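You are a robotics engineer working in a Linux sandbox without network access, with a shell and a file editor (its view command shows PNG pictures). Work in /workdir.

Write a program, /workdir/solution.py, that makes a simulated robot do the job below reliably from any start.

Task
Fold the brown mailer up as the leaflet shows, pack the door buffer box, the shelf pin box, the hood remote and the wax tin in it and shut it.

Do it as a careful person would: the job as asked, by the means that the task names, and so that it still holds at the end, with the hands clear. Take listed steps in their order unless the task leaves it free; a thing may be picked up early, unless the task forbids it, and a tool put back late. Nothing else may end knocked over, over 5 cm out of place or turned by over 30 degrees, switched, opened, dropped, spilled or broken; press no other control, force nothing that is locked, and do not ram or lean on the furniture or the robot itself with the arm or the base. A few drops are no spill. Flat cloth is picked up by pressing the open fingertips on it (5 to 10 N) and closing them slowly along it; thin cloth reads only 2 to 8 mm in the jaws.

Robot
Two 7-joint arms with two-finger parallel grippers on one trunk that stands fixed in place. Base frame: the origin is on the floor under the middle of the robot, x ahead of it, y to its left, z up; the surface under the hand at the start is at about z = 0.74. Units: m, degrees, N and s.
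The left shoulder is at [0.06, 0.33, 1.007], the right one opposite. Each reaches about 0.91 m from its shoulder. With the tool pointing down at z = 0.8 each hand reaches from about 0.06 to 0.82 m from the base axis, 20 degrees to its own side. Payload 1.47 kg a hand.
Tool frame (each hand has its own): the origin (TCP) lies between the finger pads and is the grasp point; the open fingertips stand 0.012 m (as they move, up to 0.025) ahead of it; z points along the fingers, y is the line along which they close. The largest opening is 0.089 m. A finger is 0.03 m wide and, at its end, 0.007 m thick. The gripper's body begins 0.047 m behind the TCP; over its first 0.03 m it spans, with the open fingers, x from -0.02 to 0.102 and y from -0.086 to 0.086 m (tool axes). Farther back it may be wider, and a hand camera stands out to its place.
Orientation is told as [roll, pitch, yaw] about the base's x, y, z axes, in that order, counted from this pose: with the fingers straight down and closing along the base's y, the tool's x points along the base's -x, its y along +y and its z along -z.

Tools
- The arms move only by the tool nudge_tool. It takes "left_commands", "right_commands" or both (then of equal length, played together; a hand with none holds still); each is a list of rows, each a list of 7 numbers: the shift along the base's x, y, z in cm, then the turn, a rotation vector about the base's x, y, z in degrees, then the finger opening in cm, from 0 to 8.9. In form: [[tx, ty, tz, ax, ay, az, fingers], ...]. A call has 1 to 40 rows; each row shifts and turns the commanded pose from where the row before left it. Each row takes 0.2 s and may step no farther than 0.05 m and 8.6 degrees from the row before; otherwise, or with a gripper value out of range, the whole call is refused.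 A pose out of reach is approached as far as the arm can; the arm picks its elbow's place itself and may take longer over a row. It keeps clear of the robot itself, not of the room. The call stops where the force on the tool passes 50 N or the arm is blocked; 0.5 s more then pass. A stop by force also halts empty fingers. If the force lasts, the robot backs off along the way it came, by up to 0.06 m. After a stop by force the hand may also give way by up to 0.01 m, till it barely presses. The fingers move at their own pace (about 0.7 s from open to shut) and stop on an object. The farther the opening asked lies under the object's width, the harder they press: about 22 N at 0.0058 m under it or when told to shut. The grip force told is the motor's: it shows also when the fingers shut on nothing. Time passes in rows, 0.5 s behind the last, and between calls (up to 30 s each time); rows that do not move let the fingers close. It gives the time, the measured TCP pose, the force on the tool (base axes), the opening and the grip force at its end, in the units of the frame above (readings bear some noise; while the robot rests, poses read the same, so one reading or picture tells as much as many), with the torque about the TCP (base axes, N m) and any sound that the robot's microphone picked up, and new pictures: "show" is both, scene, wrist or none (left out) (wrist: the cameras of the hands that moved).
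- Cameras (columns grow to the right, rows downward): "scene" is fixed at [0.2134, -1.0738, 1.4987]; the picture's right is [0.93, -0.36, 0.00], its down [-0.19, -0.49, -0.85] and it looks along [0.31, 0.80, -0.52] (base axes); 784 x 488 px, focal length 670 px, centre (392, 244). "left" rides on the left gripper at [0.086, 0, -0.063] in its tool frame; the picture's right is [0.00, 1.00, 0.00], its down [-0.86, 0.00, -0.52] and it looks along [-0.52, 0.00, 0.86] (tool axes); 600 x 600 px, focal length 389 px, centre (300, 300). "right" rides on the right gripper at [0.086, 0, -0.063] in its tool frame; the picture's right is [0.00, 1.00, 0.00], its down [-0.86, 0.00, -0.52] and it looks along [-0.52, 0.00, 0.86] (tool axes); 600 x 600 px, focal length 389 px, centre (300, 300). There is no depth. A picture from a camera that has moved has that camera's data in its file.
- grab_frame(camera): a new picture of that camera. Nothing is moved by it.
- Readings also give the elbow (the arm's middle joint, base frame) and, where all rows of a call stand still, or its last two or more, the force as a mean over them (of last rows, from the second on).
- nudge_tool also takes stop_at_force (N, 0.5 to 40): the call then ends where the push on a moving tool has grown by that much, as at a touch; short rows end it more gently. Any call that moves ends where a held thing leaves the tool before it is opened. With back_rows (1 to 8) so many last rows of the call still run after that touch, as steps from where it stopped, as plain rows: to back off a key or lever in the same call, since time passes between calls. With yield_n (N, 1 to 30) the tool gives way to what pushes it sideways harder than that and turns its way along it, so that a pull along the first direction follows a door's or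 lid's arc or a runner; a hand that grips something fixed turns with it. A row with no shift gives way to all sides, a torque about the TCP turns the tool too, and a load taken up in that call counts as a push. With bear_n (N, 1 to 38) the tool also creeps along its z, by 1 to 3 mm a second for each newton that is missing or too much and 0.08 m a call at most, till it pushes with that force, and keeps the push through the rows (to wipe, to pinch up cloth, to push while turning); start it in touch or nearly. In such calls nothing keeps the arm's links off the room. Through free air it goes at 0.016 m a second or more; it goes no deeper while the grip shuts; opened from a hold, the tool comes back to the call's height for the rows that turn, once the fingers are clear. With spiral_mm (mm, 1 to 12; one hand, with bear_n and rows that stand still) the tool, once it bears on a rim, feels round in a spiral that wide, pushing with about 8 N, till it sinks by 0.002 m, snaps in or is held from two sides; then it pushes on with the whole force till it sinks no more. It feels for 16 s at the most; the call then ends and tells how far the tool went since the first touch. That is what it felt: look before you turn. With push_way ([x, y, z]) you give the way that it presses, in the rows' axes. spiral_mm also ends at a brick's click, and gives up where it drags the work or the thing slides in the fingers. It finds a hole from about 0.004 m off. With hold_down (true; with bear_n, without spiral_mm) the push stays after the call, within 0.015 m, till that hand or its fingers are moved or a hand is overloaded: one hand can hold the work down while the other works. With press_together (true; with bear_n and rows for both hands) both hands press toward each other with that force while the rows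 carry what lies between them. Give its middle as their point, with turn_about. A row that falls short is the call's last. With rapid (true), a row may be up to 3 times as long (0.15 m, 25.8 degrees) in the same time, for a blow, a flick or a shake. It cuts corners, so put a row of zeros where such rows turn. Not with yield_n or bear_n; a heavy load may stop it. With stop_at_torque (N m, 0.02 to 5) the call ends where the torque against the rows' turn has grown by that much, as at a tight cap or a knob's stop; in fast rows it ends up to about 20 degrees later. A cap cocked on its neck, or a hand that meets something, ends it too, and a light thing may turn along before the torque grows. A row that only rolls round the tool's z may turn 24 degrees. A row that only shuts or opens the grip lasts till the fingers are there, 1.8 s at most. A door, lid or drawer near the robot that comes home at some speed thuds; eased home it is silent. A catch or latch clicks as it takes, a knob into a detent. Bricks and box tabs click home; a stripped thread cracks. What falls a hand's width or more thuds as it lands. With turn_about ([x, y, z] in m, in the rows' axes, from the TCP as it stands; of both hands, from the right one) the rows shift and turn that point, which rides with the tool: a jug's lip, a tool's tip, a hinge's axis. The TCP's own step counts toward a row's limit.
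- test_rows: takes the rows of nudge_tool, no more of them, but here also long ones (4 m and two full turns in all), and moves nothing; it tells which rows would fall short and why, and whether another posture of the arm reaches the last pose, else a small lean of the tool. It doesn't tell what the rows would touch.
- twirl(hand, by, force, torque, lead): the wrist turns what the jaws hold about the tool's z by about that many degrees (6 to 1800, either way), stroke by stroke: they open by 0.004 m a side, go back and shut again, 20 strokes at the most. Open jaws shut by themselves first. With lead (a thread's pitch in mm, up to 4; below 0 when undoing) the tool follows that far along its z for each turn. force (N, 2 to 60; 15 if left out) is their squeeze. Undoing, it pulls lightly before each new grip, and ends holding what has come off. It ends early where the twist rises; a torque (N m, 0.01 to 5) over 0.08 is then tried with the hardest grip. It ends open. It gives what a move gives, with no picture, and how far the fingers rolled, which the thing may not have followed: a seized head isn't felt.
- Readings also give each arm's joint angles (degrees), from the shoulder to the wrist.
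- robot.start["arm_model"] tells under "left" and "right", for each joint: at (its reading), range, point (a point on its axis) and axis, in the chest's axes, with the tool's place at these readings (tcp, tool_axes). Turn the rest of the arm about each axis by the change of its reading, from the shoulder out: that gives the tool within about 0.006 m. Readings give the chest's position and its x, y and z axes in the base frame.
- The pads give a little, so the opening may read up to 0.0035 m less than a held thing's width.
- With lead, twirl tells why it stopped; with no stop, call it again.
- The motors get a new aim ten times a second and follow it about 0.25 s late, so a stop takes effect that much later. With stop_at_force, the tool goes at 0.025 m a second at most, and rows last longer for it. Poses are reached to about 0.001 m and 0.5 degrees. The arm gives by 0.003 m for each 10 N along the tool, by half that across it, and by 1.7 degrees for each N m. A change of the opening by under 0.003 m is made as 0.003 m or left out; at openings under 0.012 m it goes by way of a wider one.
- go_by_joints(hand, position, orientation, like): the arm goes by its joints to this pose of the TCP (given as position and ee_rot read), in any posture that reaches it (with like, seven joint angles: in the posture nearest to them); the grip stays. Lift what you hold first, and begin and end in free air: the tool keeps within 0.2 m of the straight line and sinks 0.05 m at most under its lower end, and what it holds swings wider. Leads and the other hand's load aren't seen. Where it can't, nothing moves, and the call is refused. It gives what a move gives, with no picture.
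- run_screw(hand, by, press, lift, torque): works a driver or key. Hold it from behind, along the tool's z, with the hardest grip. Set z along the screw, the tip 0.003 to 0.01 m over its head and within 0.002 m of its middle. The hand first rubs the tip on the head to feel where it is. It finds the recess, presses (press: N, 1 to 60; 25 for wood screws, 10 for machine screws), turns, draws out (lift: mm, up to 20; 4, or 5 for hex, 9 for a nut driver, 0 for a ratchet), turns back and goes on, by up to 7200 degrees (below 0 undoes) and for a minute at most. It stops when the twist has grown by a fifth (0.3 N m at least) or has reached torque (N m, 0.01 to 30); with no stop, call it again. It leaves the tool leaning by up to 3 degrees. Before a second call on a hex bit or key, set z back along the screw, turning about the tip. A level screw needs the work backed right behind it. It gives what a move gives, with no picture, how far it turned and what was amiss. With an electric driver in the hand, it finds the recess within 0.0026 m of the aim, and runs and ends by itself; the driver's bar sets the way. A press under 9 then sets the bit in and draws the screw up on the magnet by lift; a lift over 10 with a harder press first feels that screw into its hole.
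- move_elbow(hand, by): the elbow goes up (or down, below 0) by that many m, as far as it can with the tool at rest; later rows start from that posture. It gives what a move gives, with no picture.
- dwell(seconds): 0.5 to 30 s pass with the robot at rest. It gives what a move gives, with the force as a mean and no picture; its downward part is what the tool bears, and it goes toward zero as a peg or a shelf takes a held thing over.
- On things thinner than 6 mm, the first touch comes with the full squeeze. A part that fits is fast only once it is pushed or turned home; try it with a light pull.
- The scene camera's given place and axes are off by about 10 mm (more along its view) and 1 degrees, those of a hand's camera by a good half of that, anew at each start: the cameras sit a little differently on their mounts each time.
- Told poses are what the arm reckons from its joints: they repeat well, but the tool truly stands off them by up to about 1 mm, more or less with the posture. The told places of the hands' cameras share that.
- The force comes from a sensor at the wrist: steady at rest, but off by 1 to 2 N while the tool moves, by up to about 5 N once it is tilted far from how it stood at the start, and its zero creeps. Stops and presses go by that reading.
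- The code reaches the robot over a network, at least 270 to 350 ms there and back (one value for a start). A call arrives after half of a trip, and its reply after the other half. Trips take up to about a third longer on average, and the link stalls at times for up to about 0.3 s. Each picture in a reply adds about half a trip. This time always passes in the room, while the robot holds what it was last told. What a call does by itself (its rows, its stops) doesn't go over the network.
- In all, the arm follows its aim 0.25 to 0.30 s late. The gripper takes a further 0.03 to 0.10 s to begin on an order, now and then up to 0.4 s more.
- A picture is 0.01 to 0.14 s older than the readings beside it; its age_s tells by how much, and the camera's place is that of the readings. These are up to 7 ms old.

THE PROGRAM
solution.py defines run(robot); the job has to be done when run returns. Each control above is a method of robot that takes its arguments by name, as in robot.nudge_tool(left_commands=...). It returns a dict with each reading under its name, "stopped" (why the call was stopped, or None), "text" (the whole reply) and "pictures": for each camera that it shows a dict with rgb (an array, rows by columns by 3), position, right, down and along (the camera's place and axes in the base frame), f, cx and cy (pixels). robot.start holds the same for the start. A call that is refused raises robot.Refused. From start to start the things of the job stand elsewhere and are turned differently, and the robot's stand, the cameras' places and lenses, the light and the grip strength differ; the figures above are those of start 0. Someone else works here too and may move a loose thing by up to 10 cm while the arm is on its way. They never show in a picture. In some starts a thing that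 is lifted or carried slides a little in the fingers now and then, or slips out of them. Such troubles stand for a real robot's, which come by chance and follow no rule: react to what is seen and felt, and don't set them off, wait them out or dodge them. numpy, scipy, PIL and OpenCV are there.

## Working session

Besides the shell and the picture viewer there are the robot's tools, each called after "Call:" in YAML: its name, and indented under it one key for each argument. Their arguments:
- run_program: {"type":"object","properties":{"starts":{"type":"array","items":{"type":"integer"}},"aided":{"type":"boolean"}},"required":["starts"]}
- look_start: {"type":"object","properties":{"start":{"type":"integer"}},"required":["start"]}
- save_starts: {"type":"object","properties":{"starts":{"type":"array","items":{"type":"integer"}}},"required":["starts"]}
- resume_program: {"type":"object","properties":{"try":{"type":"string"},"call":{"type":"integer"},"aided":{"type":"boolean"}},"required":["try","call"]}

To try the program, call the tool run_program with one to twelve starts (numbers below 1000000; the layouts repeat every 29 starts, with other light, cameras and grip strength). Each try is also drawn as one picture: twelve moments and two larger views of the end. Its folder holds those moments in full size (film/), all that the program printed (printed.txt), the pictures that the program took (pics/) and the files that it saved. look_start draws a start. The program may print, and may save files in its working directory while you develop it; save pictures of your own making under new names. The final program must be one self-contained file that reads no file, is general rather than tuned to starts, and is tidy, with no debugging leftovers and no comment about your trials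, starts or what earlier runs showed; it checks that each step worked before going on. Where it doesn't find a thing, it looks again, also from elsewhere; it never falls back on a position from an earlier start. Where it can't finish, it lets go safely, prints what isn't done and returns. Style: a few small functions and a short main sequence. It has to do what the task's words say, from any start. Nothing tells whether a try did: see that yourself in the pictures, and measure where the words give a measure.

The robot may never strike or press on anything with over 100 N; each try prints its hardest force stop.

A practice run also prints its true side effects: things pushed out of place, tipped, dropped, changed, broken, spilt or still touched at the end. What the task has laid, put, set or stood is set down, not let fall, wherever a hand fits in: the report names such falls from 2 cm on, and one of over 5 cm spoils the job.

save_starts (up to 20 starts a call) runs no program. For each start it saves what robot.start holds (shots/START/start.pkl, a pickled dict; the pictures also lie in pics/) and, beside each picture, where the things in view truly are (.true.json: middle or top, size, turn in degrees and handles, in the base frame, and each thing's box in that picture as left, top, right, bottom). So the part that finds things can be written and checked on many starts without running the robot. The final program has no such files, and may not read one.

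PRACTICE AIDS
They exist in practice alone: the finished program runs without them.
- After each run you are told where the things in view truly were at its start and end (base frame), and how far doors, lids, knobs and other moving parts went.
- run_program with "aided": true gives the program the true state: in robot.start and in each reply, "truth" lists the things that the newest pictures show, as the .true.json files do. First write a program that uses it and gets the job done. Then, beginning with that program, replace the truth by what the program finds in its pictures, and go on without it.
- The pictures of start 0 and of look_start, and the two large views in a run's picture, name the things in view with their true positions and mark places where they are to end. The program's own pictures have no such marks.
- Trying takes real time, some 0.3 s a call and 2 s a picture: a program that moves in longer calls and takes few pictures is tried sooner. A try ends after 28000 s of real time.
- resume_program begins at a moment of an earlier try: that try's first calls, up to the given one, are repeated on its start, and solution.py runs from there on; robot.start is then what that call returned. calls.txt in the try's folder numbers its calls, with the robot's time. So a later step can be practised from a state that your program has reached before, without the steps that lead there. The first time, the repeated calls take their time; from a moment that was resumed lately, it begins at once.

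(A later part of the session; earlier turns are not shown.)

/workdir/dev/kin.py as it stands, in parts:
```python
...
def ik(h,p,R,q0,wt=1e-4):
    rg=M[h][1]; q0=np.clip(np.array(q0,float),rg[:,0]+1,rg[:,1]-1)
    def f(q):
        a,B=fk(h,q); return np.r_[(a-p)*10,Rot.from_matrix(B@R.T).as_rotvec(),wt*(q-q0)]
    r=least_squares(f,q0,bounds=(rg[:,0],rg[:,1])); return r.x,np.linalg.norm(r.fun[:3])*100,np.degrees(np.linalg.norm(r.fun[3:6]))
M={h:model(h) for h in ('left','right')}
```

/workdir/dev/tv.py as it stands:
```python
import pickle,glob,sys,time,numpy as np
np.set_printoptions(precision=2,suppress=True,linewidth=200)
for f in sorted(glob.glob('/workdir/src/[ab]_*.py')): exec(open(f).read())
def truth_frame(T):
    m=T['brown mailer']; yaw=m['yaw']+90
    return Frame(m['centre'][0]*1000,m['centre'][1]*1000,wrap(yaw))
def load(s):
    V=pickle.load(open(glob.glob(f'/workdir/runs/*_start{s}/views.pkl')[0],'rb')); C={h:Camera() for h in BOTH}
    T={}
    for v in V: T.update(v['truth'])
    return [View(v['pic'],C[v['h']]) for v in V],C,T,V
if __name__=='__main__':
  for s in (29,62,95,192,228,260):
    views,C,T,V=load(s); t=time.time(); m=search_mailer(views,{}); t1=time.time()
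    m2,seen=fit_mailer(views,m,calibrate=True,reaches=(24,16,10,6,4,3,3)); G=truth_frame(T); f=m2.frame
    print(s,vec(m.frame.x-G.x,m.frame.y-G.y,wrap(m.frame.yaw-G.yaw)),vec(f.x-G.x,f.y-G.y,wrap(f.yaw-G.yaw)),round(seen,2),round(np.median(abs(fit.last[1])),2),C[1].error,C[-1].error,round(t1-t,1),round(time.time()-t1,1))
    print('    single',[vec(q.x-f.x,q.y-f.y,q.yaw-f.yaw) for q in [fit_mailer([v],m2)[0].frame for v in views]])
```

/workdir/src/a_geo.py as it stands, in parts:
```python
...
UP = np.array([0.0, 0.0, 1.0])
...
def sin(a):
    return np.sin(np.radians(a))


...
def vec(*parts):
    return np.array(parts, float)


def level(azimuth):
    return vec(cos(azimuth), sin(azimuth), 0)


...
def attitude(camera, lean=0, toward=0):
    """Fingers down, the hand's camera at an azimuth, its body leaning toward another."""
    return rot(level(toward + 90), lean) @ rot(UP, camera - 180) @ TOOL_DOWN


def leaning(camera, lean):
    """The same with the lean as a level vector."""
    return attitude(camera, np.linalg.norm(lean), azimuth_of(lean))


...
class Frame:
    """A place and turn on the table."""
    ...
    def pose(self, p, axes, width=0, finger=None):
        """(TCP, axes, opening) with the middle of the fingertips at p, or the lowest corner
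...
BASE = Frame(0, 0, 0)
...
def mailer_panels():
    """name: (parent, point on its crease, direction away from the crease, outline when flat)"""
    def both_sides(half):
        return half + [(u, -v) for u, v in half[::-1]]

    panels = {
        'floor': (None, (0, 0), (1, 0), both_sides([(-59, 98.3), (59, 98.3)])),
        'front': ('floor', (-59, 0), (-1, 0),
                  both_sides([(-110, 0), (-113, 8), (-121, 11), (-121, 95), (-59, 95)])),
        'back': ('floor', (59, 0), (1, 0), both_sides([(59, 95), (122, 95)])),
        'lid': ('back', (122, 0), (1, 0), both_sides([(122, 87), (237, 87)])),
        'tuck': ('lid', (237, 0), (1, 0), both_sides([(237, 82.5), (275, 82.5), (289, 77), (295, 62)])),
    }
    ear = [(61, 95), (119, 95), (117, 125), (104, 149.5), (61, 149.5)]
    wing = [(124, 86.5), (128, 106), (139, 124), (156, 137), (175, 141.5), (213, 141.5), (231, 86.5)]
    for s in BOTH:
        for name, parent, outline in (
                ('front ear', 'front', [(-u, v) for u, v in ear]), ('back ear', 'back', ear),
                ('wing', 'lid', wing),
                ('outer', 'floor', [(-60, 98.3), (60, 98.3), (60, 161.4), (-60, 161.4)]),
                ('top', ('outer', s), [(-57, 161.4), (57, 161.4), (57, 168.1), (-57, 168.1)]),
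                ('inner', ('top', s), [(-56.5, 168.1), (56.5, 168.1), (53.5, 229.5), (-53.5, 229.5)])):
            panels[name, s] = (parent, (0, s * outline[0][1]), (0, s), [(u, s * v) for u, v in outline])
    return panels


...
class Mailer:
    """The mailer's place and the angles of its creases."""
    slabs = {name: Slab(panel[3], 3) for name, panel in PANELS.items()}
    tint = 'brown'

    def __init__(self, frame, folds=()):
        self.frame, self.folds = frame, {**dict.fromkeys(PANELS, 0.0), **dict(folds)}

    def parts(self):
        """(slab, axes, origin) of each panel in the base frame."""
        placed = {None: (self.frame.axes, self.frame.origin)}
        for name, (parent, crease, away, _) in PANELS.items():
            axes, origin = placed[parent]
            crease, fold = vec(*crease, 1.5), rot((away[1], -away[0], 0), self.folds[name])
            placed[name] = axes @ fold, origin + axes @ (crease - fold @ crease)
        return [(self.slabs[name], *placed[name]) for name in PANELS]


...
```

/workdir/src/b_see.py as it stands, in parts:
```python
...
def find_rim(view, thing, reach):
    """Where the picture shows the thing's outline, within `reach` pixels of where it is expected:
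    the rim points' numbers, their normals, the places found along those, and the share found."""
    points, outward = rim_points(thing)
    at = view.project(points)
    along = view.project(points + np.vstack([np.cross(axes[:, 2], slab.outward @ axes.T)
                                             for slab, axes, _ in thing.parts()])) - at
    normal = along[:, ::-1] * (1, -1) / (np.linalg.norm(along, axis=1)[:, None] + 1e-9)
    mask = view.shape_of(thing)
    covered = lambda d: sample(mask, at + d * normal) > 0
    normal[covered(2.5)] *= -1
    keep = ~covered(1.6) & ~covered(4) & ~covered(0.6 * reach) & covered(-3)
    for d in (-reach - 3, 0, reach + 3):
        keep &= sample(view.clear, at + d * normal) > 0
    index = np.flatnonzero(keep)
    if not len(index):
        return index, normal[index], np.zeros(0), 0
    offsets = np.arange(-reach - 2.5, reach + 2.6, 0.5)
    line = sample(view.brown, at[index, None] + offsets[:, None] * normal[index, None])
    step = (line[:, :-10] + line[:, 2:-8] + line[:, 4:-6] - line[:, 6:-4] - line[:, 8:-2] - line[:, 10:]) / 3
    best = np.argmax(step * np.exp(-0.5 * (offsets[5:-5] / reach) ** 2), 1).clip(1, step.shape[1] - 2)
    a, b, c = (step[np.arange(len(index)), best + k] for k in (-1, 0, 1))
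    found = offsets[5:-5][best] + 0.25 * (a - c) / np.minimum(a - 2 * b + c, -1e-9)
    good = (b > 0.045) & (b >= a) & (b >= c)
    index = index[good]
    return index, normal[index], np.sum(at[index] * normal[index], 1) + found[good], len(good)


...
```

```bash
cd /workdir; python3 - <<'E'
s=open('/workdir/src/a_geo.py').read()
s=s.replace("""        'front': ('floor', (-59, 0), (-1, 0),
                  both_sides([(-110, 0), (-113, 8), (-121, 11), (-121, 95), (-59, 95)])),""","""        'front': ('floor', (-59, 0), (-1, 0),
                  both_sides([(-110, 2), (-113, 8), (-121, 11), (-121, 95), (-59, 95)])),""")
s=s.replace("    tint = 'brown'\n","")
open('/workdir/src/a_geo.py','w').write(s)
s=open('/workdir/src/b_see.py').read()
old=s[s.index("    best = np.argmax(step * np.exp"):s.index("    index = index[good]")]
s=s.replace(old,"""    a, b, c = step[:, :-2], step[:, 1:-1], step[:, 2:]
    peaks = b * (b >= a) * (b >= c) * (b > 0.045) * np.exp(-0.5 * (offsets[6:-6] / reach) ** 2)
    places = offsets[6:-6] + 0.25 * (a - c) / np.minimum(a - 2 * b + c, -1e-9)
    found, good = places[np.arange(len(index)), peaks.argmax(1)], peaks.max(1) > 0
""")
open('/workdir/src/b_see.py','w').write(s)
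E
python3 dev/tv.py; cat dev/kin.py
```

```text
29 [-2. -4.  1.] [-1.16  0.32 -0.54] 0.86 0.52 [-1.41  1.23  0.94  0.41 -0.39 -0.12  0.01] [-4.52 -0.86  5.41 -0.38 -0.6  -0.15  0.19] 0.3 0.2
    single [array([-0.11,  0.53, -0.13]), array([-0.19, -0.61,  0.16]), array([-0.04,  0.54, -0.08]), array([ 0.22, -0.22, -0.  ]), array([ 0.07, -0.02,  0.02]), array([-0.13,  0.64, -0.14])]
62 [-1. -2.  1.] [-0.58 -0.61  0.5 ] 0.87 0.6 [ 5.05 -0.35  2.65  0.37 -0.4  -0.31 -0.11] [-2.74  3.49  3.51  0.37  0.49 -0.67 -0.06] 0.3 0.2
    single [array([ 0.28,  0.83, -0.08]), array([-0.01, -0.71, -0.09]), array([-0.13,  0.22, -0.01]), array([-0.37, -0.76, -0.01]), array([ 0.2 ,  0.7 , -0.13]), array([-0.35, -0.68,  0.07])]
95 [-4. -3.  1.] [-0.62 -0.8   0.21] 0.8 0.59 [ 0.11 -3.91 -0.45  0.02 -0.03 -0.21 -0.64] [ 0.4   0.95 -8.94  0.06 -0.89  0.09 -0.96] 0.3 0.2
    single [array([-0.37,  0.62, -0.17]), array([-0.68, -0.3 ,  0.19]), array([0.38, 0.49, 0.06]), array([-0.73, -0.25,  0.02]), array([ 0.28, -0.15,  0.02]), array([ 0.4 ,  0.01, -0.09])]
192 [ 1.  1. -2.] [-1.05  0.64 -0.31] 0.87 0.51 [ 8.11 -3.06  2.66 -0.05 -0.24 -0.21 -0.61] [ 3.75  2.08  2.56  0.06  0.09 -0.24  0.05] 0.3 0.2
    single [array([ 0.14,  0.27, -0.03]), array([-0.26, -0.59,  0.13]), array([-0.05,  0.29, -0.05]), array([ 0.07, -0.3 , -0.03]), array([-0.2 ,  0.11,  0.01]), array([-0.04,  0.04, -0.01])]
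228 [-4. -4. -2.] [-0.59  0.44 -0.3 ] 0.88 0.52 [ 3.49 -3.66 -1.06 -0.18  0.9  -0.29  0.13] [-1.16  5.36 10.05 -0.16 -0.12 -0.22  1.24] 0.3 0.2
    single [array([-0.08, -0.16,  0.06]), array([ 0.1 , -0.4 , -0.17]), array([-0.06, -0.1 , -0.02]), array([-0.4 ,  0.92,  0.2 ]), array([ 0.  , -0.05,  0.01]), array([-0.13,  0.39, -0.01])]
260 [-3.  1.  1.] [-0.02  0.22 -0.01] 0.81 0.59 [-0.28  1.58  0.38  0.1   0.05 -0.23 -0.48] [-2.29  4.28  0.61  0.14 -0.47  0.65 -0.44] 0.3 0.2
    single [array([-0.2 ,  0.76, -0.21]), array([-0.23, -0.73,  0.18]), array([-0.3 ,  0.87, -0.07]), array([ 0.01, -0.32, -0.06]), array([0.24, 0.05, 0.02]), array([-0.06, -0.09, -0.  ])]
import numpy as np, pickle
from scipy.spatial.transform import Rotation as Rot
from scipy.optimize import least_squares
np.set_printoptions(precision=3, suppress=True, linewidth=200)
S=pickle.load(open('/workdir/shots/0/start.pkl','rb')); AM=S['arm_model']; CH=np.array([0,0,1.007])
def model(h):
    m=AM[h]
    return tuple(np.array(m[k]) for k in ('at','range','point','axis','tcp'))+(np.array(m['tool_axes']).T,)
def fk(h,q,pts=False):
    at,rg,P,A,tcp,T=M[h]; R=np.eye(3); t=np.zeros(3); out=[]
    for i in range(7):
        out.append(R@P[i]+t+CH)
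        Q=Rot.from_rotvec(A[i]/np.linalg.norm(A[i])*np.radians(q[i]-at[i])).as_matrix()
        t=t+R@(P[i]-Q@P[i]); R=R@Q
    return (R@tcp+t+CH,R@T,np.array(out)) if pts else (R@tcp+t+CH,R@T)
def ik(h,p,R,q0,wt=1e-4):
    rg=M[h][1]; q0=np.clip(np.array(q0,float),rg[:,0]+1,rg[:,1]-1)
    def f(q):
        a,B=fk(h,q); return np.r_[(a-p)*10,Rot.from_matrix(B@R.T).as_rotvec(),wt*(q-q0)]
    r=least_squares(f,q0,bounds=(rg[:,0],rg[:,1])); return r.x,np.linalg.norm(r.fun[:3])*100,np.degrees(np.linalg.norm(r.fun[3:6]))
M={h:model(h) for h in ('left','right')}
```

```bash
cd /workdir; cat > dev/t.py <<'E'
exec(open('/workdir/dev/kin.py').read()); exec(open('/workdir/src/a_geo.py').read())
np.set_printoptions(precision=0,suppress=True)
print(M['right'][1])
S0=vec(60,-330,0)
for lean in (0,10,20,30,40):
  for off in (0,40):
    q=[46,26,-41,78,17,82,6]; o=f'lean {lean} off {off}:'
    for r in (560,620,660,700,740,780,810,840):
        p=S0+level(8)*r+UP*(2+15*sin(lean)); P,A,w=BASE.pose(p,attitude(8+off,lean,188+off),44)
        q,e,a=ik('right',P/1000,A,q)
        o+=f' {r}:'+(f'J4={q[3]:.0f},J6={q[5]:.0f}' if e<1 and a<1 else 'X')
    print(o)
n=level(-18); AW=leaning(-108,6*n+18*level(-108))
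for x0,y0 in ((516,0),(477,0),(542,-60),(557,-60),(557,-120),(570,-60)):
    P,A,w=Frame(x0,y0,0).pose(vec(221.5,-117,0)+7*n,AW,60,n); q,e,a=ik('right',P/1000,A,[40,14,-20,85,5,81,110]); print(x0,y0,q,round(e,1),round(a,1))
E
python3 dev/t.py
```

```text
[[-175.  175.]
 [-116.  118.]
 [-175.  175.]
 [  -3.  181.]
 [-175.  175.]
 [ -95.  178.]
 [-175.  175.]]
lean 0 off 0: 560:J4=106,J6=44 620:J4=88,J6=52 660:J4=74,J6=58 700:J4=54,J6=66 740:X 780:X 810:X 840:X
lean 0 off 40: 560:J4=106,J6=42 620:J4=89,J6=50 660:J4=74,J6=56 700:J4=54,J6=65 740:X 780:X 810:X 840:X
lean 10 off 0: 560:J4=117,J6=28 620:J4=101,J6=35 660:J4=90,J6=40 700:J4=76,J6=46 740:J4=57,J6=54 780:X 810:X 840:X
lean 10 off 40: 560:J4=114,J6=33 620:J4=98,J6=39 660:J4=86,J6=44 700:J4=71,J6=51 740:J4=50,J6=59 780:X 810:X 840:X
lean 20 off 0: 560:J4=126,J6=10 620:J4=112,J6=16 660:J4=101,J6=21 700:J4=90,J6=27 740:J4=76,J6=33 780:J4=58,J6=41 810:J4=31,J6=52 840:X
lean 20 off 40: 560:J4=119,J6=28 620:J4=105,J6=33 660:J4=94,J6=38 700:J4=81,J6=42 740:J4=66,J6=48 780:J4=42,J6=57 810:X 840:X
lean 30 off 0: 560:J4=135,J6=-12 620:J4=122,J6=-5 660:J4=112,J6=-0 700:J4=102,J6=5 740:J4=90,J6=10 780:J4=76,J6=17 810:J4=62,J6=24 840:J4=40,J6=34
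lean 30 off 40: 560:J4=121,J6=36 620:J4=108,J6=40 660:J4=98,J6=42 700:J4=87,J6=45 740:J4=74,J6=48 780:J4=57,J6=52 810:J4=35,J6=57 840:X
lean 40 off 0: 560:J4=139,J6=-31 620:J4=127,J6=-23 660:J4=117,J6=-18 700:J4=108,J6=-13 740:J4=97,J6=-7 780:J4=84,J6=-1 810:J4=73,J6=5 840:J4=59,J6=12
lean 40 off 40: 560:J4=124,J6=49 620:J4=111,J6=51 660:J4=102,J6=52 700:J4=92,J6=53 740:J4=80,J6=54 780:J4=66,J6=55 810:J4=51,J6=56 840:J4=23,J6=46
516 0 [ 19.  57.  -8.  66.  30.  56. 106.] 0.0 0.0
477 0 [ 22.  49.  -9.  81.  34.  50. 102.] 0.0 0.0
542 -60 [ 12.  61.  -8.  58.  29.  61. 102.] 0.0 0.0
557 -60 [ 11.  66.  -6.  49.  27.  65. 105.] 0.0 0.0
557 -120 [ 7. 64. -7. 52. 28. 65. 99.] 0.0 0.0
570 -60 [  9.  73.  -5.  36.  25.  70. 107.] 0.0 0.0
```

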